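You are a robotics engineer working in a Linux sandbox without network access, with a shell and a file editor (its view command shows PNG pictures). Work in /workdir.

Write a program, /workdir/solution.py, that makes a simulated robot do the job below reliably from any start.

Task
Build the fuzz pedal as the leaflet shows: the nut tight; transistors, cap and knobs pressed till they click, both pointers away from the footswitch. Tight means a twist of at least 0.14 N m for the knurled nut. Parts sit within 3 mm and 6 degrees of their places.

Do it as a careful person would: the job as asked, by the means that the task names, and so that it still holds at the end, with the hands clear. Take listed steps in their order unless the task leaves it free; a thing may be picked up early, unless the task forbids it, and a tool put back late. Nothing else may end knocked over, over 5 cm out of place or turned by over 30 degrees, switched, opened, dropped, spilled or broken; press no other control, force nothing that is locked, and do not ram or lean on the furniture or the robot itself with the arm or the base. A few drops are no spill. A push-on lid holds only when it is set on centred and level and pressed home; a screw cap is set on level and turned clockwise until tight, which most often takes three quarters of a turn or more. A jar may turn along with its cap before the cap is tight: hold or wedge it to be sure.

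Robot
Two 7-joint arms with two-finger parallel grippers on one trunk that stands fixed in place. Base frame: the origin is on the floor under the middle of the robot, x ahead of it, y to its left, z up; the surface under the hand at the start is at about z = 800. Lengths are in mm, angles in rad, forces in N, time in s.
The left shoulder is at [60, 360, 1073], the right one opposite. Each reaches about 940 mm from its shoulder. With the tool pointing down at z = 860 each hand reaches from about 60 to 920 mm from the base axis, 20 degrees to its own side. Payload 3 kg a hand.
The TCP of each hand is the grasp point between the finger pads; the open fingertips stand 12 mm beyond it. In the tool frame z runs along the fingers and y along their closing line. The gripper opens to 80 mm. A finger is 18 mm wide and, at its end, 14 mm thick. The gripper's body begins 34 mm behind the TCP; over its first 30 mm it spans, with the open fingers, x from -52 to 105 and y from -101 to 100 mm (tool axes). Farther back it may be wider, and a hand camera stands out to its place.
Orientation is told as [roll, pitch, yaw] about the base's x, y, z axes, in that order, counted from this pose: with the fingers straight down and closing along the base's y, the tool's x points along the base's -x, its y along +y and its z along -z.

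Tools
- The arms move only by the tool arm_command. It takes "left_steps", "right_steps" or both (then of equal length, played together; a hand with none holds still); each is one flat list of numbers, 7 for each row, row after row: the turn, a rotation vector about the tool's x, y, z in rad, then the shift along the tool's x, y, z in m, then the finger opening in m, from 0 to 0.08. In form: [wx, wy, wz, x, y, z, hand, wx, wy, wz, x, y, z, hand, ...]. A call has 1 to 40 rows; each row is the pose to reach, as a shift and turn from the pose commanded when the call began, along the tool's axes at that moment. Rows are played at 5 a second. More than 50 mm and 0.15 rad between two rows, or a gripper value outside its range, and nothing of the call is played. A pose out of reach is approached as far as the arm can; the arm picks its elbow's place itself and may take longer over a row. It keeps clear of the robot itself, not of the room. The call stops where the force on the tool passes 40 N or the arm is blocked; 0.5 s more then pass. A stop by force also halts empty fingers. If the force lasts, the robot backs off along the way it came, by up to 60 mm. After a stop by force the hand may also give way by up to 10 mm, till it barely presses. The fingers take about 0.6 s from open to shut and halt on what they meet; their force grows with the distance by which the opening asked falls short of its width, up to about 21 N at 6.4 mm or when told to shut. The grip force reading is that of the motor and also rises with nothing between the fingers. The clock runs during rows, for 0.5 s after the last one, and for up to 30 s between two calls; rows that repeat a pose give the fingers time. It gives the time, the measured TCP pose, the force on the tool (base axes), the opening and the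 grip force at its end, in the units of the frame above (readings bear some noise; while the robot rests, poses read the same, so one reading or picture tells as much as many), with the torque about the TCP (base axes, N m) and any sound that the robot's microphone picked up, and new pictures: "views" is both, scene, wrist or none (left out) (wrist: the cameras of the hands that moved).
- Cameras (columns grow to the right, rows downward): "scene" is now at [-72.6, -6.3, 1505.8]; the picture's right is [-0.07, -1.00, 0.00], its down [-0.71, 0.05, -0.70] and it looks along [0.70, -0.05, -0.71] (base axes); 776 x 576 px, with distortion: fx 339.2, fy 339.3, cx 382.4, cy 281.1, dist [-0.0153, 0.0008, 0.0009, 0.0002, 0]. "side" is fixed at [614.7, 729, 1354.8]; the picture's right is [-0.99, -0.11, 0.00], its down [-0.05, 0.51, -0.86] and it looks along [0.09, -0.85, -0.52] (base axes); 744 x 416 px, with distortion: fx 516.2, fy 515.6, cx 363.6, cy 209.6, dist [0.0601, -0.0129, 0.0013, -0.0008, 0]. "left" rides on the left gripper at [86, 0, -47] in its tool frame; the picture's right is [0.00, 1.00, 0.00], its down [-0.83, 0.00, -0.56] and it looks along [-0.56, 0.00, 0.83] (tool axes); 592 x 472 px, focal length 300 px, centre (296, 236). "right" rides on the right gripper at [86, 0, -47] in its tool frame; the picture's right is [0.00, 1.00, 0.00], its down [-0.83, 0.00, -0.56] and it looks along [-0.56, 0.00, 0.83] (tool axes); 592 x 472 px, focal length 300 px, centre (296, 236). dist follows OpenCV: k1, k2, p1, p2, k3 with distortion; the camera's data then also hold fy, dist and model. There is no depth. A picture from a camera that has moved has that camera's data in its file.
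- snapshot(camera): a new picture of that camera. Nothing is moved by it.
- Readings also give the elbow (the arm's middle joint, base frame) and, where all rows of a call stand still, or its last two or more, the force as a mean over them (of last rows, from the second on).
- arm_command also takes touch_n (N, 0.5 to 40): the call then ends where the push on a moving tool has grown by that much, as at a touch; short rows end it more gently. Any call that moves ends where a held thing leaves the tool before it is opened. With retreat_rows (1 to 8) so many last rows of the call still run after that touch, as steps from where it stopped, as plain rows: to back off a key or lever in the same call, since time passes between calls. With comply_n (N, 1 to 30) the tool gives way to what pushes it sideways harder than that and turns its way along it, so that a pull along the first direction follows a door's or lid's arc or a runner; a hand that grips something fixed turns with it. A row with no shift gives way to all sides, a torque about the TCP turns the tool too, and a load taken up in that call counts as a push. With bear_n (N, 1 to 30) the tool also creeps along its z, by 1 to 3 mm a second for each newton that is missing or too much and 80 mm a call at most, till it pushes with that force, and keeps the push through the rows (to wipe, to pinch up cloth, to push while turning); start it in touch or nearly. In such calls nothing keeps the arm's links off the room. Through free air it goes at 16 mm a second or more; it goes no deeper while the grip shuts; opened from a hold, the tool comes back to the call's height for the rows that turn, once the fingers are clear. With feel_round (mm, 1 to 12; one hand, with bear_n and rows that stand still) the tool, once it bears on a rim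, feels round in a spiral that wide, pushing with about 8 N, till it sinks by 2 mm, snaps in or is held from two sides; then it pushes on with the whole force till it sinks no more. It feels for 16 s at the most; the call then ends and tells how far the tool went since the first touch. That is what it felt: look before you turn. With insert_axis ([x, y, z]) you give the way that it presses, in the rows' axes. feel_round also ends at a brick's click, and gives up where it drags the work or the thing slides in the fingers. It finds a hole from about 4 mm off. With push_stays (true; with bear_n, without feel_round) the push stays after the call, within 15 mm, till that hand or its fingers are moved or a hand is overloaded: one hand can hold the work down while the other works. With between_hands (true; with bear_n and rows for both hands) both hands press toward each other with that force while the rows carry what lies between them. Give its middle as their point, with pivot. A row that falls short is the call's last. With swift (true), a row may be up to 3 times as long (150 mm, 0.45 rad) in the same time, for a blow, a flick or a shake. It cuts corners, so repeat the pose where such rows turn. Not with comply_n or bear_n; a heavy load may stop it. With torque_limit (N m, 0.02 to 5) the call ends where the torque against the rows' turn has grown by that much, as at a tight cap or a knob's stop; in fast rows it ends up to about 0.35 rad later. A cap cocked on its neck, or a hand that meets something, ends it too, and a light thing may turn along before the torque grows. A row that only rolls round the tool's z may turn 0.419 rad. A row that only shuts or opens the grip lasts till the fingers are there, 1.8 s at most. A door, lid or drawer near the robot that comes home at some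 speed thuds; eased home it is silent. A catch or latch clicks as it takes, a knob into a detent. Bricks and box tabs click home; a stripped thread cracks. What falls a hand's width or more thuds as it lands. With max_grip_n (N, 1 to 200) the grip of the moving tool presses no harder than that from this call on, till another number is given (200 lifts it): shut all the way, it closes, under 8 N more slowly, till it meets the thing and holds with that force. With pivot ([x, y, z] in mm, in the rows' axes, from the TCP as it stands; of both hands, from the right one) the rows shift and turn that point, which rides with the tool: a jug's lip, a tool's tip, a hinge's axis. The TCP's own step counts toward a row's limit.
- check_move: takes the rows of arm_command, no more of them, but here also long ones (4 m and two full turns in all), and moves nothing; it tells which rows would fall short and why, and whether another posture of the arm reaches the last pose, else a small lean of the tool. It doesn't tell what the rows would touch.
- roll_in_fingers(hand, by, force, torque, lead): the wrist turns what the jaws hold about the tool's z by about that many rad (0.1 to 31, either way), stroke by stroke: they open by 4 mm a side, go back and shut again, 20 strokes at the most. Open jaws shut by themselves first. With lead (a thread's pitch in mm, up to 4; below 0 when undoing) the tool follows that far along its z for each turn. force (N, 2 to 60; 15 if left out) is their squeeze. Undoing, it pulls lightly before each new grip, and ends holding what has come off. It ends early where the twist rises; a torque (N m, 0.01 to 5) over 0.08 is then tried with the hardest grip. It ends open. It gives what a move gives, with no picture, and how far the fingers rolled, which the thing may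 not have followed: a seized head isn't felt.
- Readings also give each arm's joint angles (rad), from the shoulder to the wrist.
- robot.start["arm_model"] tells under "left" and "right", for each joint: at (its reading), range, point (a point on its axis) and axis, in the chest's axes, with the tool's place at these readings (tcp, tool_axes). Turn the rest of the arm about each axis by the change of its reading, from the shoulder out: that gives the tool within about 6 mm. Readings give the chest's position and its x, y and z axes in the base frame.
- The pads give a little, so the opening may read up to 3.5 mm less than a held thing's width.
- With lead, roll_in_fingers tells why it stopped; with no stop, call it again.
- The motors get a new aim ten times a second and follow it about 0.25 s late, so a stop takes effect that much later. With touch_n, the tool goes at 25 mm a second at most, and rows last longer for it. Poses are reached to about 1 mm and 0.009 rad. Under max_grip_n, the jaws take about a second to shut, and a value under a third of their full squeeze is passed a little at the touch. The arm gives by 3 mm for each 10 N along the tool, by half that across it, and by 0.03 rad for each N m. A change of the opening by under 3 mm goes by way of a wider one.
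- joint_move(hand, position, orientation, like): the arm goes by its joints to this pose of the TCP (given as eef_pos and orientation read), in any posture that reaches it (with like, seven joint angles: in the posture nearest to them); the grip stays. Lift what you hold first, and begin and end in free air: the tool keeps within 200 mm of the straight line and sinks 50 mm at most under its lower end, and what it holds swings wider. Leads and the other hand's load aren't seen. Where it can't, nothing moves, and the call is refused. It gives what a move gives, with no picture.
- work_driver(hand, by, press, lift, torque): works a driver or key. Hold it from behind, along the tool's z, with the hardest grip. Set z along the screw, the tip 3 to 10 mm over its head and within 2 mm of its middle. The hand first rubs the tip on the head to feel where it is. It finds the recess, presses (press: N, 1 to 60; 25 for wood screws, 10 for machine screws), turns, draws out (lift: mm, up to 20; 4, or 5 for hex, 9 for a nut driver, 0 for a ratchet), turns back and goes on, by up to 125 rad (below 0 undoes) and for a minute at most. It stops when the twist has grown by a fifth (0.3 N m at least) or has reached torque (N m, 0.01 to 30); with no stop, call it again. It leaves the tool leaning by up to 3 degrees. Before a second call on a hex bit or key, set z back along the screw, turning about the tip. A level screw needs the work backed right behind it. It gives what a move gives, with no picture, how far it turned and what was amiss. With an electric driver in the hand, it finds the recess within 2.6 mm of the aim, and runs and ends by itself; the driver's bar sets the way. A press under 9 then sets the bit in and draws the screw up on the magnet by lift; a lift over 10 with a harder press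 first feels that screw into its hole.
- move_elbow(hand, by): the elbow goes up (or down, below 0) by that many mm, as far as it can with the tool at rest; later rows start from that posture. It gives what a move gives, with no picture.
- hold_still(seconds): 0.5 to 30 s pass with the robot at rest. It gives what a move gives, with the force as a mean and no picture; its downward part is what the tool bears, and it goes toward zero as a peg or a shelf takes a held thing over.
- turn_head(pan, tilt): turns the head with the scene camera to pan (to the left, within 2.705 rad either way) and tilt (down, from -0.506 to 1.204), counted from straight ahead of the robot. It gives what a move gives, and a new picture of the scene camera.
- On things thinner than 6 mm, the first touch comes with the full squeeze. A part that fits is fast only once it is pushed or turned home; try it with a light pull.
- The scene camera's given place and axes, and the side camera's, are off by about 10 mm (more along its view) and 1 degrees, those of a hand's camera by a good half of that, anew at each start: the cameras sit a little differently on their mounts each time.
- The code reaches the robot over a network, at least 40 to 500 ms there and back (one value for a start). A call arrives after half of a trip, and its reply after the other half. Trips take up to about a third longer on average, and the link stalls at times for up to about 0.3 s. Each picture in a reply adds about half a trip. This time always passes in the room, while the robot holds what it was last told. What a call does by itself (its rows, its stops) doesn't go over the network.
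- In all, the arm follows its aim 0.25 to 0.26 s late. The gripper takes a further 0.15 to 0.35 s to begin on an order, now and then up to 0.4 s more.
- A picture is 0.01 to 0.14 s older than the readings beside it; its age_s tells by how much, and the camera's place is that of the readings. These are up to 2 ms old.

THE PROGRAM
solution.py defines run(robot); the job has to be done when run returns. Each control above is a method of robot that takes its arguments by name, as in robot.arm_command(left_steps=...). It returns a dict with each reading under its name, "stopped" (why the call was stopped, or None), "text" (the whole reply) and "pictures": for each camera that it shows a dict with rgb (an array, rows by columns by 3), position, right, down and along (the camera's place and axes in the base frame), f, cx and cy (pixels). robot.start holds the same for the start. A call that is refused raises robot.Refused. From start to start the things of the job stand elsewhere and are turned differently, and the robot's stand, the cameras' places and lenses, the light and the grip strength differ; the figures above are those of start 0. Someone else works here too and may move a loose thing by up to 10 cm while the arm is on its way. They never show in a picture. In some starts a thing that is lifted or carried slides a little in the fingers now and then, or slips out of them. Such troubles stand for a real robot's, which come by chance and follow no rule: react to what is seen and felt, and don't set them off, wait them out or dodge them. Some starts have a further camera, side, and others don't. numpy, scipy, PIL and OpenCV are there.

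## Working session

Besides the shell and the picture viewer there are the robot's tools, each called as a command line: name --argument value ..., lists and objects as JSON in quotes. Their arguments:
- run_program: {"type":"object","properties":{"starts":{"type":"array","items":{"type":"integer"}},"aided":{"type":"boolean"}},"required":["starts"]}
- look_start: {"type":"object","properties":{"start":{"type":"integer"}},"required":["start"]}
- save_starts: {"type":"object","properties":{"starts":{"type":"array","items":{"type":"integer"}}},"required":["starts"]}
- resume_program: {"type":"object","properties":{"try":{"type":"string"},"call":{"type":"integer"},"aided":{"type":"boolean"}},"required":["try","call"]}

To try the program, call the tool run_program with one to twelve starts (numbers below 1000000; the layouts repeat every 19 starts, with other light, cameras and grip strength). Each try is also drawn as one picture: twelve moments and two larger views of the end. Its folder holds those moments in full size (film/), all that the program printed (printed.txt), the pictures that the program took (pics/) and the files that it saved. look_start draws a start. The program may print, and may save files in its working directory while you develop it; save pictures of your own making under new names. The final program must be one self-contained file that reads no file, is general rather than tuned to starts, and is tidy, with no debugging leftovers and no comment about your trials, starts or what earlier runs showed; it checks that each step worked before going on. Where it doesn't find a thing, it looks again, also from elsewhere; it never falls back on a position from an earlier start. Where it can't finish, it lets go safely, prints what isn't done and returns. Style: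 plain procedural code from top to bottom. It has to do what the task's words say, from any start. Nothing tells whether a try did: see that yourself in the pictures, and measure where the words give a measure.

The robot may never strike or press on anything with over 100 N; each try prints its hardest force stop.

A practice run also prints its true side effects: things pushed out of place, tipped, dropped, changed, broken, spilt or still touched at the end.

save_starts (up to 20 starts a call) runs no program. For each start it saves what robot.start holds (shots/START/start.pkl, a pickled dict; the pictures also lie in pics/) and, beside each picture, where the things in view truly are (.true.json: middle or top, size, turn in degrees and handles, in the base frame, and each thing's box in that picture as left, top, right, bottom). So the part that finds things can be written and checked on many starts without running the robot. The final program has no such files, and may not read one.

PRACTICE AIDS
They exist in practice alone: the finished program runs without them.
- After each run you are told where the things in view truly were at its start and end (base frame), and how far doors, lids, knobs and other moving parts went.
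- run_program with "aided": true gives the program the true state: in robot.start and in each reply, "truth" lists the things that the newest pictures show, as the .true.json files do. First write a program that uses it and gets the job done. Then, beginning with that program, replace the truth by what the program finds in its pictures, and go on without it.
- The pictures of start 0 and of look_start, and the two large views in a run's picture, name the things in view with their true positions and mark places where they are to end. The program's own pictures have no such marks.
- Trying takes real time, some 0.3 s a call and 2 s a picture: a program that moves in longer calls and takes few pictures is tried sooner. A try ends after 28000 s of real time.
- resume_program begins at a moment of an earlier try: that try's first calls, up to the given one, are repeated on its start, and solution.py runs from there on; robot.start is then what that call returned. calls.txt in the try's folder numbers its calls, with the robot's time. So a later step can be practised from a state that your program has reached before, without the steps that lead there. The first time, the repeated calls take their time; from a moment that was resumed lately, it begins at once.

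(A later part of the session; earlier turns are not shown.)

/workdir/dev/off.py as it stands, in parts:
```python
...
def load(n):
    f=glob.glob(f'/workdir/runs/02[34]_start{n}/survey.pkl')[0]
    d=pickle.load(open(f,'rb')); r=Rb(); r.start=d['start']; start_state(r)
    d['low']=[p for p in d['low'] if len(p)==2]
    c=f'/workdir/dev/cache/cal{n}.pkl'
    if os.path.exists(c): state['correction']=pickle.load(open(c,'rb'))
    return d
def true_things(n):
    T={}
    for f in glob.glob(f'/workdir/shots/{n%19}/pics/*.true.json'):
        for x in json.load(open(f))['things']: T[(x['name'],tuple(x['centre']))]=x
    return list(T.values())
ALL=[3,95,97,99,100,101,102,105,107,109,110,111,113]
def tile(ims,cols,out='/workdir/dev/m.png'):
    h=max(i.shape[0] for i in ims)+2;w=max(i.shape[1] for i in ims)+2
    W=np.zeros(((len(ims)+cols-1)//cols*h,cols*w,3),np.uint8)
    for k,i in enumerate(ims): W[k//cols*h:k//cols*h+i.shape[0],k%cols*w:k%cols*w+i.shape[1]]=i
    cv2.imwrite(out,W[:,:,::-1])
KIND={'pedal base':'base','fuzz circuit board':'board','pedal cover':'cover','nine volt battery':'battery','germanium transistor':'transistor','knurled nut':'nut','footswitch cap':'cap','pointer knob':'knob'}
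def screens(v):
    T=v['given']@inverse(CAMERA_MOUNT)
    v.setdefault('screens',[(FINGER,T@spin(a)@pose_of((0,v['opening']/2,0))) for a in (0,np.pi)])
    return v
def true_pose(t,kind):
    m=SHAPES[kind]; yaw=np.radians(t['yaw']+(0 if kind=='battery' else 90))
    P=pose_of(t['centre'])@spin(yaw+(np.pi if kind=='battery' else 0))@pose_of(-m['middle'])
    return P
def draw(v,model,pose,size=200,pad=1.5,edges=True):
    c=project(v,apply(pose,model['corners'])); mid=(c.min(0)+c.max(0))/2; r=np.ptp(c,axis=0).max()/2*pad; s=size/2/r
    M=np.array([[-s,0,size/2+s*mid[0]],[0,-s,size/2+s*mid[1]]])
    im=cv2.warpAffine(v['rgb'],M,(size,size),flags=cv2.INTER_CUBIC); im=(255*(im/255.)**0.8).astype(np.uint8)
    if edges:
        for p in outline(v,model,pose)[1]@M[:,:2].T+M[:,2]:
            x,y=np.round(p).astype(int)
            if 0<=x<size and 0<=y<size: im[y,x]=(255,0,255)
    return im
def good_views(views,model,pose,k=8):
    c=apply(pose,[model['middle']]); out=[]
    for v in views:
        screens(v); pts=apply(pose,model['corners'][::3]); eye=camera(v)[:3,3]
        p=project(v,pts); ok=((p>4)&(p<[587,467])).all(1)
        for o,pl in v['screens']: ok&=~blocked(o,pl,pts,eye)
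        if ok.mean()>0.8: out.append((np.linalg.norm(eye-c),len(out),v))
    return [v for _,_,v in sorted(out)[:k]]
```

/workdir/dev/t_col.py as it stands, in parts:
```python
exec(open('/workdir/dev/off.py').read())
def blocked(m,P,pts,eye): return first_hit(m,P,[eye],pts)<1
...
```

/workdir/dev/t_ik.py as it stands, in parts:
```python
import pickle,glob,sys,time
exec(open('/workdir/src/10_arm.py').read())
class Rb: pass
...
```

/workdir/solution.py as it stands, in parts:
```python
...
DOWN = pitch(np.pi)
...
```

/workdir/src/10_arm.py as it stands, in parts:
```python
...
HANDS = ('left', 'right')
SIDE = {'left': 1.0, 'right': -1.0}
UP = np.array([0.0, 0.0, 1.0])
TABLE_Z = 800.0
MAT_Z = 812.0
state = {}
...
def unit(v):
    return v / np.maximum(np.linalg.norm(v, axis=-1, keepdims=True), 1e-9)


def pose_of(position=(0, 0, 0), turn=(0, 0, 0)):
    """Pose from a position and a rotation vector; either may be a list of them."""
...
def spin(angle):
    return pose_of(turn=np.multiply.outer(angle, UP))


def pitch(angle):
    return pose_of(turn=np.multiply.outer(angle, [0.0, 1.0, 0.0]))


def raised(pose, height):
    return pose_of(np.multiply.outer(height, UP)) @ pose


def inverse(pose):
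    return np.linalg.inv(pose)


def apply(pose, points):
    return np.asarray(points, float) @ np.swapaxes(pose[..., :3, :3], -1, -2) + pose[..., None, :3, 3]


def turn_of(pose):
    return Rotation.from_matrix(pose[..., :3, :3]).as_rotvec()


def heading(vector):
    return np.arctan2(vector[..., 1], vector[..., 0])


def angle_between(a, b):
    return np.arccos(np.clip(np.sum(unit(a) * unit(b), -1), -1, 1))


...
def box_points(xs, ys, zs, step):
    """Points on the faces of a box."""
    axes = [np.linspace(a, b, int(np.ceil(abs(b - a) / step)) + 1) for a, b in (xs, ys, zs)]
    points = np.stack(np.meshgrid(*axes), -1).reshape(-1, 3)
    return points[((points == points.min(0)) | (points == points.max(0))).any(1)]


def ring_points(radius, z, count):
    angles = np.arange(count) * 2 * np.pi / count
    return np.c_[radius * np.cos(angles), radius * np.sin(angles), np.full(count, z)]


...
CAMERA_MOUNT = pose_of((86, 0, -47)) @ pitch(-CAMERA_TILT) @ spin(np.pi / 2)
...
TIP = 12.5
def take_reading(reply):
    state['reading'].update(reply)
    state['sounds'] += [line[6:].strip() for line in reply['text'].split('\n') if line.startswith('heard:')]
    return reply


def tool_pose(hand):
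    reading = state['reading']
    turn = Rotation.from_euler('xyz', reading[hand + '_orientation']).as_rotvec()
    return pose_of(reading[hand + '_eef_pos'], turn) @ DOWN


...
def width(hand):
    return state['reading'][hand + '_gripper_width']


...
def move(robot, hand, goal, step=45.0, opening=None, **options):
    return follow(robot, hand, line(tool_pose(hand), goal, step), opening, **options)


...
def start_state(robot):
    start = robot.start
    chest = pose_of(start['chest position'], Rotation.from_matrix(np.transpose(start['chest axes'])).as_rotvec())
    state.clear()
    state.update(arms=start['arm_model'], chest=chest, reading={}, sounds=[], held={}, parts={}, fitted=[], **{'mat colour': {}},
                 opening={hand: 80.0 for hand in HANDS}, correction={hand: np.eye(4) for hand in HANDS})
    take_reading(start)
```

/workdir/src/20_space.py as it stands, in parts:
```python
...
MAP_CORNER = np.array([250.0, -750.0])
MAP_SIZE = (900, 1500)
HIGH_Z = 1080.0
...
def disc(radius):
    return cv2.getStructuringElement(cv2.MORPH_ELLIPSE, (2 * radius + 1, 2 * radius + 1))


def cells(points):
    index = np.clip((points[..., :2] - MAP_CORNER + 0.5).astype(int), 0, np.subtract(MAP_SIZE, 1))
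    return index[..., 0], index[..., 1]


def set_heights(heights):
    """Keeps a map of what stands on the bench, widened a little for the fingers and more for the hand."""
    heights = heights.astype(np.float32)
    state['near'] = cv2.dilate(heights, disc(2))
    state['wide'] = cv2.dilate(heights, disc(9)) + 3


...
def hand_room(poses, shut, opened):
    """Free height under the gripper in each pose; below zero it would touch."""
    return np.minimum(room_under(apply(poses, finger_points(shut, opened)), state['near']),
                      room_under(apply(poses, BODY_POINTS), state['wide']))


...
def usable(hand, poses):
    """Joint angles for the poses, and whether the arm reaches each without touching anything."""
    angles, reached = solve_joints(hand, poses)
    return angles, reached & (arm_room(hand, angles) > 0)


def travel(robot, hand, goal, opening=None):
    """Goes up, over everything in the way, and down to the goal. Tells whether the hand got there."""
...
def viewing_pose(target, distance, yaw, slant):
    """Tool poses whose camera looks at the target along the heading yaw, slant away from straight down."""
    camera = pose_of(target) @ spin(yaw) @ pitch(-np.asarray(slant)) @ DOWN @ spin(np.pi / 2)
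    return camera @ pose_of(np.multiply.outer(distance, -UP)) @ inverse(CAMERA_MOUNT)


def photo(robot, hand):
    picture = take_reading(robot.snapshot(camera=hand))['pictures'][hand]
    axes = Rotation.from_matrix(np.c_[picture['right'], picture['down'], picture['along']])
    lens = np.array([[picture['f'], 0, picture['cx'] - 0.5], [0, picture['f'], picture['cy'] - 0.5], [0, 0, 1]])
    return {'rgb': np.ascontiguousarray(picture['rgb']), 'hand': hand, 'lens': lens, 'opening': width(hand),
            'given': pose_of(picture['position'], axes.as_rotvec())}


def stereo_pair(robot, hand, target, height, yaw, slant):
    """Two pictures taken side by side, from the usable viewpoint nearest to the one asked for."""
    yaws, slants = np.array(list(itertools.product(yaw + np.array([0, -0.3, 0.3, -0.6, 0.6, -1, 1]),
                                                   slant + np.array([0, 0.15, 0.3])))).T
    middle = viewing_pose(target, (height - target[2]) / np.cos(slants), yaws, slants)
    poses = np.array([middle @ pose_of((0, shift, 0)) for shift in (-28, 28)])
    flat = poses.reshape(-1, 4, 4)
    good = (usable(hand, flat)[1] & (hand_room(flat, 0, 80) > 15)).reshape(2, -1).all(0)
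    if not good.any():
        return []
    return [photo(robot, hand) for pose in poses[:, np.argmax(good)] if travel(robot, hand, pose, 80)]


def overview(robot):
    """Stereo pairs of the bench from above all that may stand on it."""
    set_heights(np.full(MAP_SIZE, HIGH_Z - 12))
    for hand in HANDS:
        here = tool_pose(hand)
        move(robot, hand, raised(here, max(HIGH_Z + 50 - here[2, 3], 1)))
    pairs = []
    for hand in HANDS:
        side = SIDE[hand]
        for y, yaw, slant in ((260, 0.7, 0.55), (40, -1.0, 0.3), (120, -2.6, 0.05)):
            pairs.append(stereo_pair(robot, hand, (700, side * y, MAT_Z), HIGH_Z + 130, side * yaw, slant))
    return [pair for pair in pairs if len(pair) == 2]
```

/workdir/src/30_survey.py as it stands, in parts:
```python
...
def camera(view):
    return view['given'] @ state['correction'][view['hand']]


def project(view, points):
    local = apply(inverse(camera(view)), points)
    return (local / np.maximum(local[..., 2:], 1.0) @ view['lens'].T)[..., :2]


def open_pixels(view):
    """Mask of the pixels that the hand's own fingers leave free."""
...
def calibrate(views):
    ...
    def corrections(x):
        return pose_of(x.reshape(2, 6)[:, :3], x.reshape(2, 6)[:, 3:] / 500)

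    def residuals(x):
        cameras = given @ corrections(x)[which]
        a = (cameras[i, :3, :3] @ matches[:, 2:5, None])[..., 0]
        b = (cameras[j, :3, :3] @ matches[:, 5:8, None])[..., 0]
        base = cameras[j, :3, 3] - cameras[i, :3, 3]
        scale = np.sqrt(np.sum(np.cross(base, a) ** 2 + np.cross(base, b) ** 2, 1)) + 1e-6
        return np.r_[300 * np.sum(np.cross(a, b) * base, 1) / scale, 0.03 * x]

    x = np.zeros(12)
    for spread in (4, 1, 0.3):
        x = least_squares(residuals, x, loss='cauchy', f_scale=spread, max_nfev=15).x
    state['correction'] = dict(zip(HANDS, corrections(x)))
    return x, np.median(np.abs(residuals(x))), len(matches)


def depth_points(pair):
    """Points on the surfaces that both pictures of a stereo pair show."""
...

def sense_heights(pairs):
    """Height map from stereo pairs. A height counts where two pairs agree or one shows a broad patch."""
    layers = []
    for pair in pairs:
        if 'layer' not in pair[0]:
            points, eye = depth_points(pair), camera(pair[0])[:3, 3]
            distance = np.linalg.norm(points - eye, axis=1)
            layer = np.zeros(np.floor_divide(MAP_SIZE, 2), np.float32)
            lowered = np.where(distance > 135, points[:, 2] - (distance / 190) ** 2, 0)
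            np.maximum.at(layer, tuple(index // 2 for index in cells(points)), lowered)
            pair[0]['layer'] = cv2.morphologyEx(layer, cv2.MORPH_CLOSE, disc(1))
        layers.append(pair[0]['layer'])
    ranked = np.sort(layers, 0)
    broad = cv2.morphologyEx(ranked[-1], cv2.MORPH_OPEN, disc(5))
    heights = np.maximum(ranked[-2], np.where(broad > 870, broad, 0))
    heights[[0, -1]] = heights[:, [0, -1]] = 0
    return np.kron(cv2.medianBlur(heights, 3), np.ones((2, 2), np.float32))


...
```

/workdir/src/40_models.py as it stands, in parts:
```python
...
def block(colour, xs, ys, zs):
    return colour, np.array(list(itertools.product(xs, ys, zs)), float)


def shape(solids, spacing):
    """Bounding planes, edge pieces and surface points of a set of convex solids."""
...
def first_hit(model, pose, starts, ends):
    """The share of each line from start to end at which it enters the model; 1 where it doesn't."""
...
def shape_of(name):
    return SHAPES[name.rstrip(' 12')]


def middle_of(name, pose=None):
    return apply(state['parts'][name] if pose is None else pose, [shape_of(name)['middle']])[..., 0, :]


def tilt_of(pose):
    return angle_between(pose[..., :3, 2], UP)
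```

View /workdir/dev/m.png

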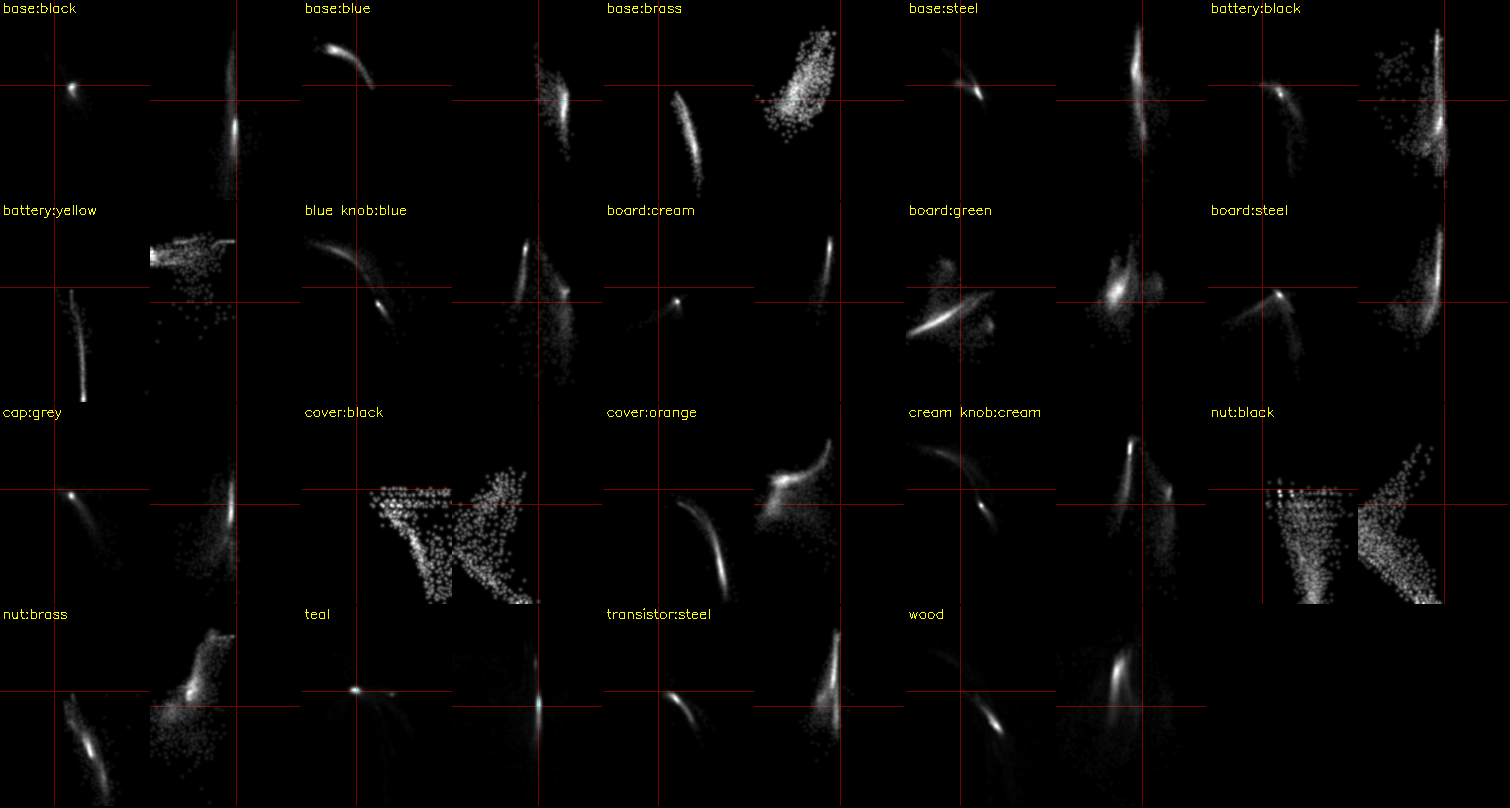

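```bash
cd /workdir; python3 - <<'E'
s=open('src/30_survey.py').read()
s=s[:s.index("def sense_heights")]
s=s.replace("    state['correction'] = dict(zip(HANDS, corrections(x)))\n    return x, np.median(np.abs(residuals(x))), len(matches)\n","    state['correction'] = dict(zip(HANDS, corrections(x)))\n")
s+='''def sensed_layer(pair):
    """Height map of one stereo pair in cells of 2 mm, a little low where it is unsure; 0 where it shows nothing."""
    if 'layer' not in pair[0]:
        points, eye = depth_points(pair), camera(pair[0])[:3, 3]
        distance = np.linalg.norm(points - eye, axis=1)
        layer = np.zeros(np.floor_divide(MAP_SIZE, 2), np.float32)
        lowered = np.where(distance > pair[0]['nearest'], points[:, 2] - (distance / 190) ** 2, 0)
        np.maximum.at(layer, tuple(index // 2 for index in cells(points)), lowered)
        pair[0]['layer'] = cv2.morphologyEx(layer, cv2.MORPH_CLOSE, disc(1))
    return pair[0]['layer']


def modelled_heights(names):
    heights = np.full(MAP_SIZE, TABLE_Z, np.float32)
    for name in names:
        model, pose = shape_of(name), state['parts'][name]
        rows, columns = cells(apply(pose, model['corners']))
        index = np.mgrid[rows.min():rows.max() + 1, columns.min():columns.max() + 1].reshape(2, -1)
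        starts = np.c_[index.T + MAP_CORNER, np.full(index.shape[1], TABLE_Z + 200)]
        tops = TABLE_Z + 200 * (1 - first_hit(model, pose, starts, starts - 200 * UP))
        heights[tuple(index)] = np.maximum(heights[tuple(index)], tops)
    return heights


def update_heights(without=None):
    """Renews the map from the known parts and the clutter."""
    names = [name for name in state['parts'] if name != without]
    set_heights(np.maximum(modelled_heights(names), state['clutter']))


def note_clutter(pairs, around=None):
    """Maps what the stereo pairs show and the known parts don't explain, everywhere or around one point.

    A height counts where two pairs agree or one shows a broad patch."""
    ranked = np.sort([sensed_layer(pair) for pair in pairs], 0)
    broad = cv2.morphologyEx(ranked[-1], cv2.MORPH_OPEN, disc(5))
    heights = cv2.medianBlur(np.maximum(ranked[-2], np.where(broad > 870, broad, 0)), 3)
    heights[[0, -1]] = heights[:, [0, -1]] = 0
    closed = cv2.morphologyEx(heights, cv2.MORPH_CLOSE, disc(12))
    heights = np.kron(np.where((closed > 880) & (heights == 0), closed, heights), np.ones((2, 2), np.float32))
    explained = cv2.dilate(modelled_heights(state['parts']), disc(5)) + 3.5
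    renewed = np.ones(MAP_SIZE, bool)
    if around is not None:
        distance = np.linalg.norm(np.moveaxis(np.indices(MAP_SIZE), 0, 2) + MAP_CORNER - around[:2], axis=2)
        renewed = (distance < 60) & (heights > 0) & (state['clutter'] < 880)
    state['clutter'] = np.where(renewed, heights, state['clutter'])
    state['clutter'][state['clutter'] < explained] = 0
    update_heights()
'''
open('src/30_survey.py','w').write(s)

s=open('src/20_space.py').read()
s=s[:s.index("def photo")]+'''def photo(robot, hand):
    picture = take_reading(robot.snapshot(camera=hand))['pictures'][hand]
    axes = Rotation.from_matrix(np.c_[picture['right'], picture['down'], picture['along']])
    lens = np.array([[picture['f'], 0, picture['cx'] - 0.5], [0, picture['f'], picture['cy'] - 0.5], [0, 0, 1]])
    fingers = [tool_pose(each) @ spin(turn) @ pose_of((0, width(each) / 2, 0)) for each in HANDS for turn in (0, np.pi)]
    return {'rgb': np.ascontiguousarray(picture['rgb']), 'hand': hand, 'lens': lens, 'opening': width(hand),
            'given': pose_of(picture['position'], axes.as_rotvec()), 'fingers': fingers}


def stereo_pair(robot, hand, middles, distances):
    """Two pictures taken side by side, from the first of these viewpoints that the arm can use."""
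    poses = np.array([middles @ pose_of(np.outer(np.minimum(distances, 240) * share, (0, 1, 0))) for share in (-0.11, 0.11)])
    for first in range(0, len(middles), 30):
        flat = poses[:, first:first + 30].reshape(-1, 4, 4)
        good = (usable(hand, flat)[1] & (hand_room(flat, 0, 80) > 12)).reshape(2, -1).all(0)
        if good.any():
            chosen = first + np.argmax(good)
            pair = [dict(photo(robot, hand), nearest=0.55 * min(distances[chosen], 245))
                    for pose in poses[:, chosen] if travel(robot, hand, pose, 80)]
            return [pair] if len(pair) == 2 else []
    return []


def overview(robot):
    """Stereo pairs of the bench from above all that may stand on it."""
    set_heights(np.full(MAP_SIZE, HIGH_Z - 12))
    for hand in HANDS:
        here = tool_pose(hand)
        move(robot, hand, raised(here, max(HIGH_Z + 50 - here[2, 3], 1)))
    yaws, slants = np.array(list(itertools.product((0, -0.3, 0.3, -0.6, 0.6, -1, 1), (0, 0.15, 0.3)))).T
    pairs = []
    for hand in HANDS:
        for y, yaw, slant in ((260, 0.7, 0.55), (40, -1.0, 0.3), (120, -2.6, 0.05)):
            distances = (HIGH_Z + 130 - MAT_Z) / np.cos(slant + slants)
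            middles = viewing_pose((700, SIDE[hand] * y, MAT_Z), distances, SIDE[hand] * yaw + yaws, slant + slants)
            pairs += stereo_pair(robot, hand, middles, distances)
    return pairs


def look(robot, target, distance, count=2, hands=None):
    """Stereo pairs of a point from different sides, with as little as possible in the line of sight."""
    yaws, slants, distances = np.array(list(itertools.product(
        np.arange(20) * np.pi / 10, (0.15, 0.4, 0.62, 0.85), distance * np.array([1, 1.2, 1.5])))).T
    middles = viewing_pose(target, distances, yaws, slants)
    rays = unit((middles @ CAMERA_MOUNT)[:, :3, 3] - target)
    sight = target + ring_points(6, 0, 4)[:, None, None] + np.arange(4.0, distance, 4)[:, None, None, None] * rays[:, None]
    hidden = (sight[..., 2] < state['near'][cells(sight)]).any(0).mean((0, 2)) if False else 0
    return hidden
'''
s=s[:s.index("    sight = target + ring_points")]+'''    sight = target + ring_points(6, 0, 4)[:, None] + rays[:, None, None] * np.arange(4.0, distance, 4)[:, None]
    cost = 2 * (sight[..., 2] < state['near'][cells(sight)]).any(2).mean(1) + 2 * distances / distance + np.abs(slants - 0.55)
    pairs = []
    for hand in hands or sorted(HANDS, key=lambda hand: -SIDE[hand] * target[1]):
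        for _ in range(count - len(pairs)):
            order = np.argsort(cost + 0.08 * np.linalg.norm(turn_of(middles @ inverse(tool_pose(hand))), axis=1))
            taken = stereo_pair(robot, hand, middles[order], distances[order])
            for first, second in taken:
                used = (first['given'][:3, 3] + second['given'][:3, 3]) / 2 - target
                cost = cost + 2 * np.maximum(0.9 - angle_between(rays, used), 0)
            pairs += taken
    return pairs
'''
open('src/20_space.py','w').write(s)

s=open('src/10_arm.py').read()
s=s.replace("""held={}, parts={}, fitted=[], **{'mat colour': {}},
""","""held={}, parts={}, fitted=[],
                 clutter=np.zeros(MAP_SIZE, np.float32), tint={hand: MAT_TINT for hand in HANDS},
""")
open('src/10_arm.py','w').write(s)
E
cat > src/50_fit.py <<'E'


# ---------------------------------------------------------------- fitting shapes to pictures

FINGER = shape([block('black', (-9.5, 9.5), (-0.3, 15.5), (-5, TIP + 0.5)), block('black', (-11, 11), (6, 28), (-60, -4.5))], 50)
LARGE = ('mat', 'base', 'cover')
MAT_TINT = np.array([4.14, -0.21, 0.05])
# Against the mat: log brightness and its spread, the two ends of a range of (log r/g, log b/g), and its width.
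COLOURS = {'teal': (0, 0.35, (0, 0), (0.05, 0), 0.055), 'wood': (0.5, 0.6, (0.38, -0.32), (0.56, -0.56), 0.06),
           'steel': (0.5, 0.7, (0.2, -0.04), (0.3, -0.18), 0.05), 'grey': (-0.25, 0.45, (0.21, -0.05), (0.3, -0.17), 0.05),
           'black': (-0.8, 0.55, (0.22, -0.03), (0.35, -0.25), 0.08), 'cream': (0.9, 0.5, (0.24, -0.17), (0.32, -0.33), 0.04),
           'blue': (0, 0.7, (0, 0.25), (-0.55, 0.55), 0.12), 'green': (0.2, 0.45, (0, -0.28), (-0.7, -0.68), 0.08),
           'orange': (0.4, 0.55, (0.68, -0.6), (0.88, -1.35), 0.08), 'brass': (0.2, 0.7, (0.4, -0.62), (0.58, -1.15), 0.07),
           'yellow': (0.9, 0.35, (0.33, -0.55), (0.42, -1.7), 0.06)}


def sample(image, pixels):
    pixels = np.asarray(pixels, np.float32)
    flat = pixels.reshape(len(pixels), -1, 2)
    return cv2.remap(image, flat, None, cv2.INTER_LINEAR, borderMode=cv2.BORDER_REPLICATE).reshape(pixels.shape[:-1] + (-1,))


def tones(rgb):
    red, green, blue = np.moveaxis(np.log(rgb.astype(np.float32) + 6), -1, 0)
    return np.stack([green, red - green, blue - green], -1)


def likeness(rgb, hand, colour):
    """How surely each pixel has this colour and not that of the wood or the mat, from 0 to 1."""
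    tone = tones(rgb) - state['tint'][hand].astype(np.float32)
    fits = {}
    for name in {colour, 'wood', 'teal'}:
        level, spread, first, last, breadth = COLOURS[name]
        span, chroma = np.float32(np.subtract(last, first)), tone[..., 1:] - np.float32(first)
        off = chroma - np.clip(chroma @ span / (span @ span), 0, 1)[..., None] * span
        fits[name] = np.exp(-0.5 * (((tone[..., 0] - level) / spread) ** 2 + (off[..., 0] ** 2 + off[..., 1] ** 2) / breadth ** 2))
    return fits[colour] / (sum(fits.values()) + 0.04)


def in_sight(view, points, name):
    """Which points lie in the picture with neither a finger nor another large part in front of them."""
    eye, pixels = camera(view)[:3, 3], project(view, points)
    shown = ((pixels > 3) & (pixels < np.array(view['rgb'].shape[1::-1]) - 4)).all(1)
    screens = [(SHAPES[other], state['parts'][other]) for other in LARGE if other != name and other in state['parts']]
    for model, pose in screens + [(FINGER, pose) for pose in view['fingers']]:
        if shown.any():
            shown[shown] = first_hit(model, pose, [eye], points[shown] + 0.6 * UP) == 1
    return shown


def outline(model, eye):
    """The model's edges as an eye in its own frame sees them: points, directions and lengths."""
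    point, piece, first, second = np.swapaxes(model['edges'], 0, 1)
    ray = eye - point
    faces = (np.einsum('ij,ij->i', first, ray) > 0) * 1 + (np.einsum('ij,ij->i', second, ray) > 0)
    keep = np.flatnonzero((faces == 1) | ((faces == 2) & (np.einsum('ij,ij->i', first, second) < 0.5)))
    keep = keep[first_hit(model, np.eye(4), [eye], point[keep]) == 1]
    along = np.sum(piece[keep] * unit(ray[keep]), 1)
    lengths = np.sqrt(np.maximum(np.sum(piece[keep] ** 2, 1) - along ** 2, 0))
    return point[keep], piece[keep], lengths * np.where(faces[keep] == 1, 1, 0.7)


def surface(model, eye):
    """The model's surface as an eye in its own frame sees it: points, colours and areas."""
    point, normal = np.swapaxes(model['skin'], 0, 1)
    facing = np.einsum('ij,ij->i', normal, unit(eye - point))
    keep = np.flatnonzero(facing > 0.15)
    keep = keep[first_hit(model, np.eye(4), [eye], point[keep]) == 1]
    return point[keep], model['colours'][keep], facing[keep] * 2 * model['spacing'] ** 2


def eye_in(pose, view):
    return pose[:3, :3].T @ (camera(view)[:3, 3] - pose[:3, 3])


def shown_edges(view, name, pose):
    points, pieces, lengths = outline(shape_of(name), eye_in(pose, view))
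    shown = in_sight(view, apply(pose, points), name)
    return points[shown], pieces[shown], lengths[shown]


def nearest_edges(view, pose, points, pieces, reach):
    """For each edge piece: its normal in the picture, how far along it the best edge lies, and how clear that is (0 to 1)."""
    pixels = project(view, apply(pose, points))
    along = unit(project(view, apply(pose, points + 0.1 * pieces)) - pixels)
    normals = along[:, ::-1] * [1, -1]
    count = int(np.ceil(4 * reach)) + 3
    steps = 0.5 * np.arange(-count, count + 1)
    spots = pixels[:, None, None] + steps[:, None, None] * normals[:, None, None] + along[:, None, None] * [[-1], [0], [1]]
    profile = sample(view['rgb'], spots).mean(2)
    slope = np.linalg.norm(profile[:, 3:] - profile[:, :-3], axis=2)
    before, middle, after = slope[:, :-2], slope[:, 1:-1], slope[:, 2:]
    steps = steps[2:-3] + 0.25 + np.clip(0.25 * (after - before) / np.maximum(2 * middle - before - after, 1e-3), -0.25, 0.25)
    clearness = middle / (middle + 6 + 0.15 * profile.mean((1, 2))[:, None]) * (middle >= np.maximum(before, after))
    best = np.arange(len(steps)), np.argmax(clearness ** 2 * np.exp(-0.5 * (steps / reach) ** 2), 1)
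    return normals, steps[best], clearness[best]


def refine(name, pose, views, reaches=(2.5, 1.5, 1, 0.7), prior=None):
    """Moves the part's model till its edges lie on those of the pictures.

    prior is a pose and six spreads (shifts and turns in that pose's axes) that hold the model near it."""
    centre = pose_of(shape_of(name)['middle'])
    for reach in reaches:
        edges = [shown_edges(view, name, pose) for view in views]
        for _ in range(2):
            frame = (pose if prior is None else prior[0]) @ centre
            frame[:3, 3] = (pose @ centre)[:3, 3]
            rows, errors = [np.diag([0.3] * 3 + [3.0] * 3)], [np.zeros(6)]
            for view, (points, pieces, lengths) in zip(views, edges):
                if len(points) > 4:
                    normals, distances, clearness = nearest_edges(view, pose, points, pieces, reach)
                    placed = apply(pose, points)
                    nudged = project(view, placed + 0.1 * frame[:3, :3].T[:, None]) - project(view, placed)
                    pulls = 10 * np.sum(nudged * normals, 2).T
                    weights = np.sqrt(lengths) * clearness / (1 + (distances / reach) ** 2)
                    rows.append(np.c_[pulls, np.cross(apply(inverse(frame), placed), pulls)] * weights[:, None])
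                    errors.append(distances * weights)
            if prior is not None:
                offset = inverse(prior[0] @ centre) @ pose @ centre
                rows.append(np.diag(1 / np.array(prior[1])))
                errors.append(-np.r_[offset[:3, 3], turn_of(offset)] / prior[1])
            step = np.linalg.lstsq(np.vstack(rows), np.concatenate(errors), rcond=None)[0]
            pose = frame @ pose_of(step[:3], step[3:]) @ inverse(frame) @ pose
    return pose


def agreement(name, pose, views):
    """How well the pictures bear out the part at this pose, by its edges and by its colours, each from 0 to 1."""
    model = shape_of(name)
    sums = np.zeros((2, 2)) + [0, 0.05]
    for view in views:
        points, pieces, lengths = outline(model, eye_in(pose, view))
        shown = in_sight(view, apply(pose, points), name)
        if shown.sum() > 4:
            _, distances, clearness = nearest_edges(view, pose, points[shown], pieces[shown], 0.8)
            found = np.minimum(2 * clearness, 1) * np.exp(-0.5 * (distances / 0.7) ** 2)
            sums[0] += np.array([found @ lengths[shown], lengths[shown].sum()]) / lengths.sum()
        points, colours, areas = surface(model, eye_in(pose, view))
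        shown = in_sight(view, apply(pose, points), name)
        for colour in set(colours[shown]):
            these = shown & (colours == colour)
            found = likeness(sample(view['rgb'], project(view, apply(pose, points[these]))), view['hand'], colour)
            sums[1] += np.array([found @ areas[these], areas[these].sum()]) / areas.sum()
    return sums[:, 0] / sums[:, 1]
E
cat > src/60_find.py <<'E'


# ---------------------------------------------------------------- finding the parts

def ground_under(points):
    local = np.abs(apply(inverse(state['parts']['mat']), points))
    return np.where((local[..., 0] < 100) & (local[..., 1] < 260), MAT_Z, TABLE_Z)


def colour_spots(name, views, centre, extent, count):
    """The places (and turns) round the centre where the pictures show a patch of the part's colour and size."""
    model = shape_of(name)
    colour = 'teal' if name == 'mat' else max(set(model['colours']), key=list(model['colours']).count)
    length, breadth, height = model['size']
    step = float(np.clip(min(length, breadth) / 12, 1.5, 5))
    grid = np.stack(np.meshgrid(*[np.arange(-half, half, step) for half in extent], [0.0], indexing='ij'), -1)[:, :, 0] + centre
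    lift = {'mat': 0, 'base': 8, 'board': 10, 'cover': 30}.get(name, 0.6 * height)
    grid[..., 2] = MAT_Z if name == 'mat' else ndimage.uniform_filter(ground_under(grid), int(16 / step)) + lift
    total, seen = np.zeros((2,) + grid.shape[:2], np.float32)
    for view in views:
        pixels = project(view, grid)
        free = (sample(open_pixels(view), pixels)[..., 0] > 250) * (250 / np.linalg.norm(grid - camera(view)[:3, 3], axis=2)) ** 3
        total += free * likeness(sample(view['rgb'], pixels), view['hand'], colour)
        seen += free
    yaws = np.arange(0, np.pi, np.pi / 24) if max(length, breadth) > 30 else np.zeros(1)
    half = int((np.hypot(length, breadth) / 2 + 10) / step)
    offsets = np.stack(np.meshgrid(*[np.arange(-half, half + 1) * step] * 2, [0.0], indexing='ij'), -1)[:, :, 0]
    scores = []
    for yaw in yaws:
        local = np.abs(apply(spin(-yaw), offsets))
        outside = np.maximum(local[..., 0] - length / 2, local[..., 1] - breadth / 2) if len(yaws) > 1 \
            else np.linalg.norm(local, axis=2) - breadth / 2
        inside, ring = outside < 0, (outside > 3) & (outside < 10)
        scores.append(cv2.filter2D(total / (seen + 0.3), -1, np.float32(inside / inside.sum() - ring / ring.sum())))
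    best = np.max(scores, 0)
    for other, pose in state['parts'].items():
        if other not in (name, 'mat'):
            local = np.abs(apply(inverse(pose), grid) - shape_of(other)['middle'])[..., :2]
            best[(local < shape_of(other)['size'][:2] / 2 + 2).all(2)] = 0
    spots = []
    while len(spots) < count and best.max() > 0.06:
        at = np.unravel_index(np.argmax(best), best.shape)
        spots.append((pose_of(grid[at]) @ spin(yaws[np.argmax(np.array(scores)[:, at[0], at[1]])]), best[at]))
        best[np.linalg.norm(grid - grid[at], axis=2) < max(0.8 * breadth, 14)] = 0
    return spots


def find_mat(views):
    """Finds the work board by its blue-green mat, and takes that colour as each camera's reference."""
    for spot, _ in colour_spots('mat', views, np.array([700.0, 0, 0]), (350, 600), 1):
        pose = spot @ spin(np.pi * (spot[0, 0] < 0))
        pose = refine('mat', pose, views, (8, 5, 3, 2, 1), (pose, (99, 99, 0.01, 1e-4, 1e-4, 9)))
        points = apply(pose, box_points((-80, 80), (-240, 240), (0, 0), 12))
        for hand in HANDS:
            colours = np.vstack([sample(view['rgb'], project(view, points))[in_sight(view, points, 'mat')]
                                 for view in views if view['hand'] == hand])
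            state['tint'][hand] = np.median(tones(colours[likeness(colours, hand, 'teal') > 0.3]), 0)
        state['parts']['mat'] = pose
E
python3 - <<'E'
s=open('/workdir/dev/off.py').read()
s=s[:s.index("def screens")]+s[s.index("def true_pose"):s.index("def good_views")]
s=s.replace("    return d\n","""    for p in d['high']+d['low']:
        for v in p:
            T=v['given']@inverse(CAMERA_MOUNT); v.setdefault('nearest',135)
            v.setdefault('fingers',[T@spin(a)@pose_of((0,v['opening']/2,0)) for a in (0,np.pi)])
    return d
""")
s=s.replace("for p in outline(v,model,pose)[1]@M[:,:2].T+M[:,2]:","for p in project(v,apply(pose,outline(model,eye_in(pose,v))[0]))@M[:,:2].T+M[:,2]:")
s=s.replace("if 0<=x<size and 0<=y<size: im[y,x]=(255,0,255)","if 0<=x<size and 0<=y<size: im[y:y+1+(s>3),x:x+1+(s>3)]=(255,0,255)")
open('/workdir/dev/off.py','w').write(s)
E
cat > dev/t_spot.py <<'E'
exec(open('/workdir/dev/off.py').read())
for n in ALL:
    d=load(n); T=true_things(n); c=np.array([x for x in T if x['name']=='pedal base'][0]['centre']); t0=time.time()
    find_mat(sum(d['high'],[])); M=state['parts']['mat']; out=f"{n} {(M[:2,3]-c[:2]).round(1)} {np.degrees(heading(M[:3,0])):.1f} {time.time()-t0:.0f}s"
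    V=sum(d['low'],[])
    for name in ('base','cover','board','battery','nut','cap','cream knob','blue knob','transistor'):
        ts=[t for t in T if KIND.get(t['name'])==name.split()[-1]]
        sp=colour_spots(name,V,M[:3,3]+[50,0,0],(210,420),8)
        dist=[min(np.linalg.norm(p[:2,3]-t['centre'][:2]) for t in ts) for p,s in sp]
        hits=[i for i,x in enumerate(dist) if x<15][:2 if name=='transistor' else 1]
        out+=f" |{name[:3]} "+' '.join(f"#{i} {dist[i]:.0f} {sp[i][1]:.2f}" for i in hits)
        if name in('base','cover','board'): state['parts'][name]=true_pose(ts[0],name)
    print(out,f"{time.time()-t0:.0f}s")
E
python3 dev/t_spot.py
```

```text
3 [-0.7  0.3] 0.0 1s |bas #0 4 0.75 |cov #0 2 0.62 |boa #0 2 0.67 |bat #3 13 0.37 |nut #0 1 0.63 |cap #0 1 0.83 |cre #0 1 0.64 |blu #0 2 0.78 |tra #0 0 0.86 #3 2 0.51 4s
95 [-0.1  0.7] 0.1 1s |bas #0 5 0.74 |cov #0 3 0.61 |boa #0 1 0.68 |bat #7 1 0.27 |nut #0 2 0.57 |cap #0 1 0.76 |cre #0 2 0.68 |blu #0 1 0.78 |tra #0 1 0.76 #2 2 0.61 4s
97 [-1.  -1.9] 0.0 1s |bas #0 4 0.71 |cov #0 4 0.52 |boa #0 2 0.67 |bat #7 6 0.30 |nut #0 2 0.48 |cap #0 0 0.80 |cre #0 1 0.59 |blu #0 2 0.74 |tra #0 1 0.85 #1 4 0.75 4s
99 [-0.5  1. ] 0.0 1s |bas #0 5 0.74 |cov #0 3 0.61 |boa #0 1 0.67 |bat  |nut #0 1 0.53 |cap #0 1 0.87 |cre #0 1 0.72 |blu #0 1 0.79 |tra #0 0 0.68 #1 0 0.57 4s
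100 [-0.1 -0.1] 0.2 1s |bas #0 5 0.75 |cov #0 2 0.62 |boa #0 0 0.68 |bat #0 5 0.55 |nut #0 1 0.54 |cap #0 1 0.87 |cre #0 1 0.62 |blu #0 1 0.77 |tra #0 1 0.58 #2 1 0.55 4s
101 [-0.6  1.5] 0.1 1s |bas #0 5 0.72 |cov #0 2 0.61 |boa #0 2 0.67 |bat #2 1 0.41 |nut #0 0 0.55 |cap #0 0 0.84 |cre #0 2 0.77 |blu #0 1 0.79 |tra #0 1 0.85 #1 1 0.73 4s
102 [0.1 0.9] 0.1 1s |bas #0 5 0.76 |cov #0 3 0.63 |boa #0 1 0.68 |bat #5 11 0.33 |nut #0 1 0.70 |cap #0 1 0.71 |cre #0 0 0.75 |blu #0 1 0.79 |tra #0 0 0.88 #1 1 0.84 4s
105 [-1.4  0.2] 0.0 1s |bas #0 4 0.76 |cov #0 2 0.63 |boa #0 1 0.68 |bat #2 2 0.41 |nut #0 1 0.45 |cap #0 2 0.82 |cre #0 3 0.70 |blu #0 0 0.68 |tra #0 1 0.81 #1 1 0.65 5s
107 [-0.1 -0.5] -0.0 1s |bas #0 5 0.72 |cov #0 1 0.64 |boa #0 1 0.68 |bat #0 3 0.54 |nut #0 1 0.47 |cap #0 1 0.79 |cre #0 1 0.62 |blu #0 1 0.71 |tra #2 2 0.56 #3 5 0.51 5s
109 [-0.   0.7] 0.0 1s |bas #0 5 0.74 |cov #0 3 0.62 |boa #0 1 0.67 |bat #3 11 0.34 |nut #0 1 0.67 |cap #0 0 0.84 |cre #0 2 0.69 |blu #0 1 0.83 |tra #0 6 0.71 #3 2 0.55 4s
110 [ 0.4 -0.7] -0.3 1s |bas #0 1 0.74 |cov #0 2 0.41 |boa #0 1 0.67 |bat #3 6 0.36 |nut #0 1 0.63 |cap #0 1 0.73 |cre #0 2 0.70 |blu #0 0 0.79 |tra #0 1 0.81 #1 1 0.77 4s
111 [-0.4  0.6] 0.0 1s |bas #0 5 0.74 |cov #0 3 0.50 |boa #0 1 0.67 |bat #1 10 0.45 |nut #0 1 0.58 |cap #0 0 0.78 |cre #0 1 0.70 |blu #0 0 0.65 |tra #0 1 0.75 #2 4 0.53 5s
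113 [-0.8 -1.6] 0.0 1s |bas #0 4 0.69 |cov #0 1 0.61 |boa #0 3 0.68 |bat #0 11 0.53 |nut #0 2 0.51 |cap #0 1 0.82 |cre #0 2 0.70 |blu #0 1 0.76 |tra #0 1 0.82 #1 2 0.72 5s
```

```bash
cd /workdir; python3 - <<'E'
s=open('src/60_find.py').read()
s=s.replace("""    colour = 'teal' if name == 'mat' else max(set(model['colours']), key=list(model['colours']).count)
""","""    commonest = max(set(model['colours']), key=list(model['colours']).count)
    colours = {'mat': ['teal'], 'battery': ['black', 'yellow', 'cream']}.get(name, [commonest])
""")
s=s.replace("""        total += free * likeness(sample(view['rgb'], pixels), view['hand'], colour)
""","""        total += free * np.max([likeness(sample(view['rgb'], pixels), view['hand'], colour) for colour in colours], 0)
""")
s+='''

def edge_and_colour_maps(view, name, centre, radius, blur):
    """A patch of the picture as maps of edge direction and of each of the part's colours; blank where it is hidden."""
    eye = camera(view)
    distance = np.linalg.norm(centre - eye[:3, 3])
    aim = unit(centre - eye[:3, 3])
    across = unit(np.cross(eye[:3, 1], aim))
    axes = np.array([across, np.cross(aim, across)])
    steps = np.arange(-radius, radius, 0.6 * blur)
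    points = centre + steps[None, :, None] * axes[0] + steps[:, None, None] * axes[1]
    softened = cv2.GaussianBlur(view['rgb'], (0, 0), max(0.3 * blur * view['lens'][0, 0] / distance, 0.3))
    rgb = sample(softened, project(view, points)).astype(np.float32)
    coarse = points[::3, ::3] - eye[:3, 3]
    coarse = eye[:3, 3] + coarse * np.minimum((centre[2] - eye[2, 3]) / coarse[..., 2:], 1)
    shown = cv2.resize(np.float32(in_sight(view, coarse.reshape(-1, 3), name)).reshape(coarse.shape[:2]), rgb.shape[:2])
    dx, dy = cv2.Sobel(rgb, -1, 1, 0, scale=0.25), cv2.Sobel(rgb, -1, 0, 1, scale=0.25)
    strength = (dx * dx + dy * dy).sum(2) + (4 + 0.12 * rgb.mean(2)) ** 2
    maps = {'edge': np.dstack([(dy * dy - dx * dx).sum(2) / strength, -2 * (dx * dy).sum(2) / strength])}
    maps.update({colour: likeness(rgb, view['hand'], colour)[..., None] - 0.3 for colour in set(shape_of(name)['colours'])})
    maps = {key: cv2.GaussianBlur(np.float32(image * shown[..., None]), (0, 0), 1.0) for key, image in maps.items()}

    def pixels(places):
        rays = places - eye[:3, 3]
        return np.float32((rays @ axes.T * distance / (rays @ aim)[:, None] + radius) / (0.6 * blur))
    return maps, pixels


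def search(name, poses, shifts, views, blur):
    """The poses, each moved by the shift that suits the pictures best, the best first."""
    model = shape_of(name)
    centre = middle_of(name, poses).mean(0) + shifts.mean(0)
    radius = np.linalg.norm(model['size']) / 2 + np.linalg.norm(shifts - shifts.mean(0), axis=1).max() + 6
    scores = np.zeros((len(poses), len(shifts)))
    for view in views:
        maps, pixels = edge_and_colour_maps(view, name, centre, radius, blur)
        moves = (pixels(centre + shifts) - pixels(centre[None]))[:, None]
        for score, pose in zip(scores, poses):
            points, pieces, lengths = outline(model, eye_in(pose, view))
            spots = pixels(apply(pose, points))
            angles = 2 * heading(pixels(apply(pose, points + pieces)) - spots)
            weights = np.float32(np.c_[np.cos(angles), np.sin(angles)] * lengths[:, None])
            score += sample(maps['edge'], spots + moves).reshape(len(shifts), -1) @ weights.ravel() / np.sqrt(lengths.sum())
            points, colours, areas = surface(model, eye_in(pose, view))
            for colour in set(colours):
                these = colours == colour
                found = sample(maps[colour], pixels(apply(pose, points[these])) + moves)[..., 0]
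                score += found @ areas[these] / areas.sum() * np.sqrt(lengths.sum()) * 0.5
    return (pose_of(shifts[scores.argmax(1)]) @ poses)[np.argsort(-scores.max(1))]


def resting_turns(name, yaw):
    """The ways in which the part may lie."""
    around = np.arange(24) * np.pi / 12
    if name in ('base', 'board', 'cover'):
        return spin(yaw + np.add.outer([0, np.pi], [-0.14, -0.07, 0, 0.07, 0.14]).ravel())
    if name == 'battery':
        tilts = pose_of(turn=[(roll, nod, 0) for roll, nod in ((0, 0), (0.4, 0), (-0.4, 0), (0, 0.4), (0, -0.4),
                                                               (np.pi / 2, 0), (-np.pi / 2, 0), (np.pi, 0))])
        return (spin(around)[:, None] @ tilts).reshape(-1, 4, 4)
    tilts = pitch(np.array([0.4, 0.75, np.pi / 2] if name == 'nut' else [0.4, 0.75, 1.65, 2.5]))
    tilted = (spin(np.arange(16) * np.pi / 8)[:, None] @ tilts).reshape(-1, 4, 4)
    return np.concatenate([spin(around if 'knob' in name else around[:1]), tilted] + [DOWN[None]] * (name != 'nut'))


def grid_of(xs, ys, zs):
    return np.array(list(itertools.product(xs, ys, zs)), float)


def best_fit(name, poses, views):
    """Of the poses, each fitted to the pictures, the one that they bear out best, and how well."""
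    fits = [refine(name, pose, views) for pose in poses]
    marks = [np.sqrt(np.prod(agreement(name, pose, views) ** [1.4, 0.6])) for pose in fits]
    return fits[np.argmax(marks)], max(marks)


def fit_at(name, spot, views):
    """The part's pose near a spot on the bench, and how well the pictures bear it out."""
    model = shape_of(name)
    centre = spot[:3, 3]
    blur = float(np.clip(model['size'].max() / 20, 1.2, 2.5))
    poses = resting_turns(name, heading(spot[:3, 0])) @ pose_of(-model['middle'])
    grounds = ground_under(centre + ring_points(model['size'].max() / 2, 0, 12))
    lowest = apply(poses, model['corners'])[..., 2].min(1)
    poses = pose_of(np.c_[np.tile(centre[:2], (len(poses), 1)), grounds.min() - lowest]) @ poses
    offsets = np.arange(-5, 6) * 1.2 * blur
    lifts = np.arange(0, np.ptp(grounds) + (10 if name in ('board', 'battery') else 4), 2.9)
    return best_fit(name, search(name, poses, grid_of(offsets, offsets, lifts), views, blur)[:5], views)


def best_views(name, centre, views, count=5):
    """The nearest pictures that show the place freely."""
    points = centre + ring_points(shape_of(name)['size'].max() / 2.5, 0, 8)
    costs = [np.linalg.norm(camera(view)[:3, 3] - centre) / (in_sight(view, points, name).mean() ** 2 + 0.01) for view in views]
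    return [views[i] for i in np.argsort(costs)[:count]]
'''
open('src/60_find.py','w').write(s)
E
cat > dev/t_find.py <<'E'
exec(open('/workdir/dev/off.py').read())
names=sys.argv[1].split(',') ; ims=[]
for n in ([int(a) for a in sys.argv[2:]] or ALL):
    d=load(n); T=true_things(n); t0=time.time()
    find_mat(sum(d['high'],[])); M=state['parts']['mat']; V=[p[i%2] for i,p in enumerate(d['low'])]; out=str(n)
    for name in ('base','cover','board'):
        if name not in names: state['parts'][name]=true_pose([t for t in T if KIND.get(t['name'])==name][0],name)
    for name in names:
        name=name.replace('_',' ')
        ts=[t for t in T if KIND.get(t['name'])==name.split()[-1]]
        out+=f" |{name[:3]}"
        for sp,s in colour_spots(name,sum(d['low'],[]),M[:3,3]+[50,0,0],(210,420),{'battery':4,'transistor':5}.get(name,1)):
            vs=best_views(name,sp[:3,3],V,4); P,q=fit_at(name,sp,vs); c=middle_of(name,P)
            t=min(ts,key=lambda t:np.linalg.norm(c-t['centre'])); e=np.linalg.norm(c-t['centre'])
            if e<15:
                out+=f" [{q:.2f} e{e:.1f} t{np.degrees(tilt_of(P)):.0f}/{t['tilt']}]"
                if e>2.5 or t['tilt']>3: im=draw(vs[0],SHAPES[name],P,160); cv2.putText(im,f'{n} {name[:3]}',(2,12),0,0.45,(255,255,0)); ims.append(im)
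            else: out+=f" {q:.2f}"
    print(out,f"{time.time()-t0:.0f}s",flush=True)
if ims: tile(ims,8)
E
python3 dev/t_find.py base,cover,board,nut,cap,cream_knob,blue_knob > /tmp/a.txt & python3 dev/t_find.py battery,transistor; wait; cat /tmp/a.txt
```

```text
3 |bat [0.58 e1.4 t29/30] 0.66 0.42 0.61 |tra [0.81 e1.4 t6/0] 0.53 0.49 [0.71 e0.9 t4/0] 0.58 77s
95 |bat [0.58 e1.6 t22/19] 0.66 0.41 0.66 |tra [0.85 e1.3 t4/0] 0.55 [0.69 e1.6 t6/0] 0.51 0.45 68s
97 |bat [0.73 e1.3 t4/0] 0.41 0.64 0.64 |tra [0.84 e0.9 t8/0] [0.70 e1.4 t97/94] 0.56 0.53 0.61 68s
99 |bat [0.57 e2.1 t9/17] 0.66 0.60 0.48 |tra [0.81 e0.5 t3/0] [0.70 e1.1 t6/0] 0.61 0.69 0.51 65s
100 |bat [0.59 e0.7 t28/27] 0.73 0.39 0.73 |tra [0.72 e1.0 t4/0] 0.54 [0.69 e1.6 t7/0] 0.52 0.58 49s
101 |bat [0.68 e3.1 t178/0] 0.70 0.36 0.67 |tra [0.82 e1.0 t7/0] [0.76 e0.6 t3/0] 0.54 0.63 0.59 47s
102 |bat [0.53 e1.0 t175/0] 0.68 0.37 0.26 |tra [0.80 e0.6 t7/0] [0.74 e1.2 t4/0] 0.50 0.52 0.58 53s
105 |bat [0.53 e2.7 t18/26] 0.40 0.66 0.68 |tra [0.77 e0.9 t5/0] [0.70 e1.0 t2/0] 0.52 0.60 0.61 53s
107 |bat [0.69 e0.9 t90/90] 0.65 0.47 0.66 |tra 0.56 0.56 [0.75 e0.8 t5/0] [0.71 e0.9 t3/0] 0.62 44s
109 |bat [0.62 e0.9 t2/0] 0.67 0.38 0.66 |tra [0.72 e1.5 t95/95] 0.54 0.61 [0.73 e0.5 t5/0] 0.61 50s
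Still running in the background as job /tmp/bash_jobs.1000/2f52405bb664 (pid 3673).
```

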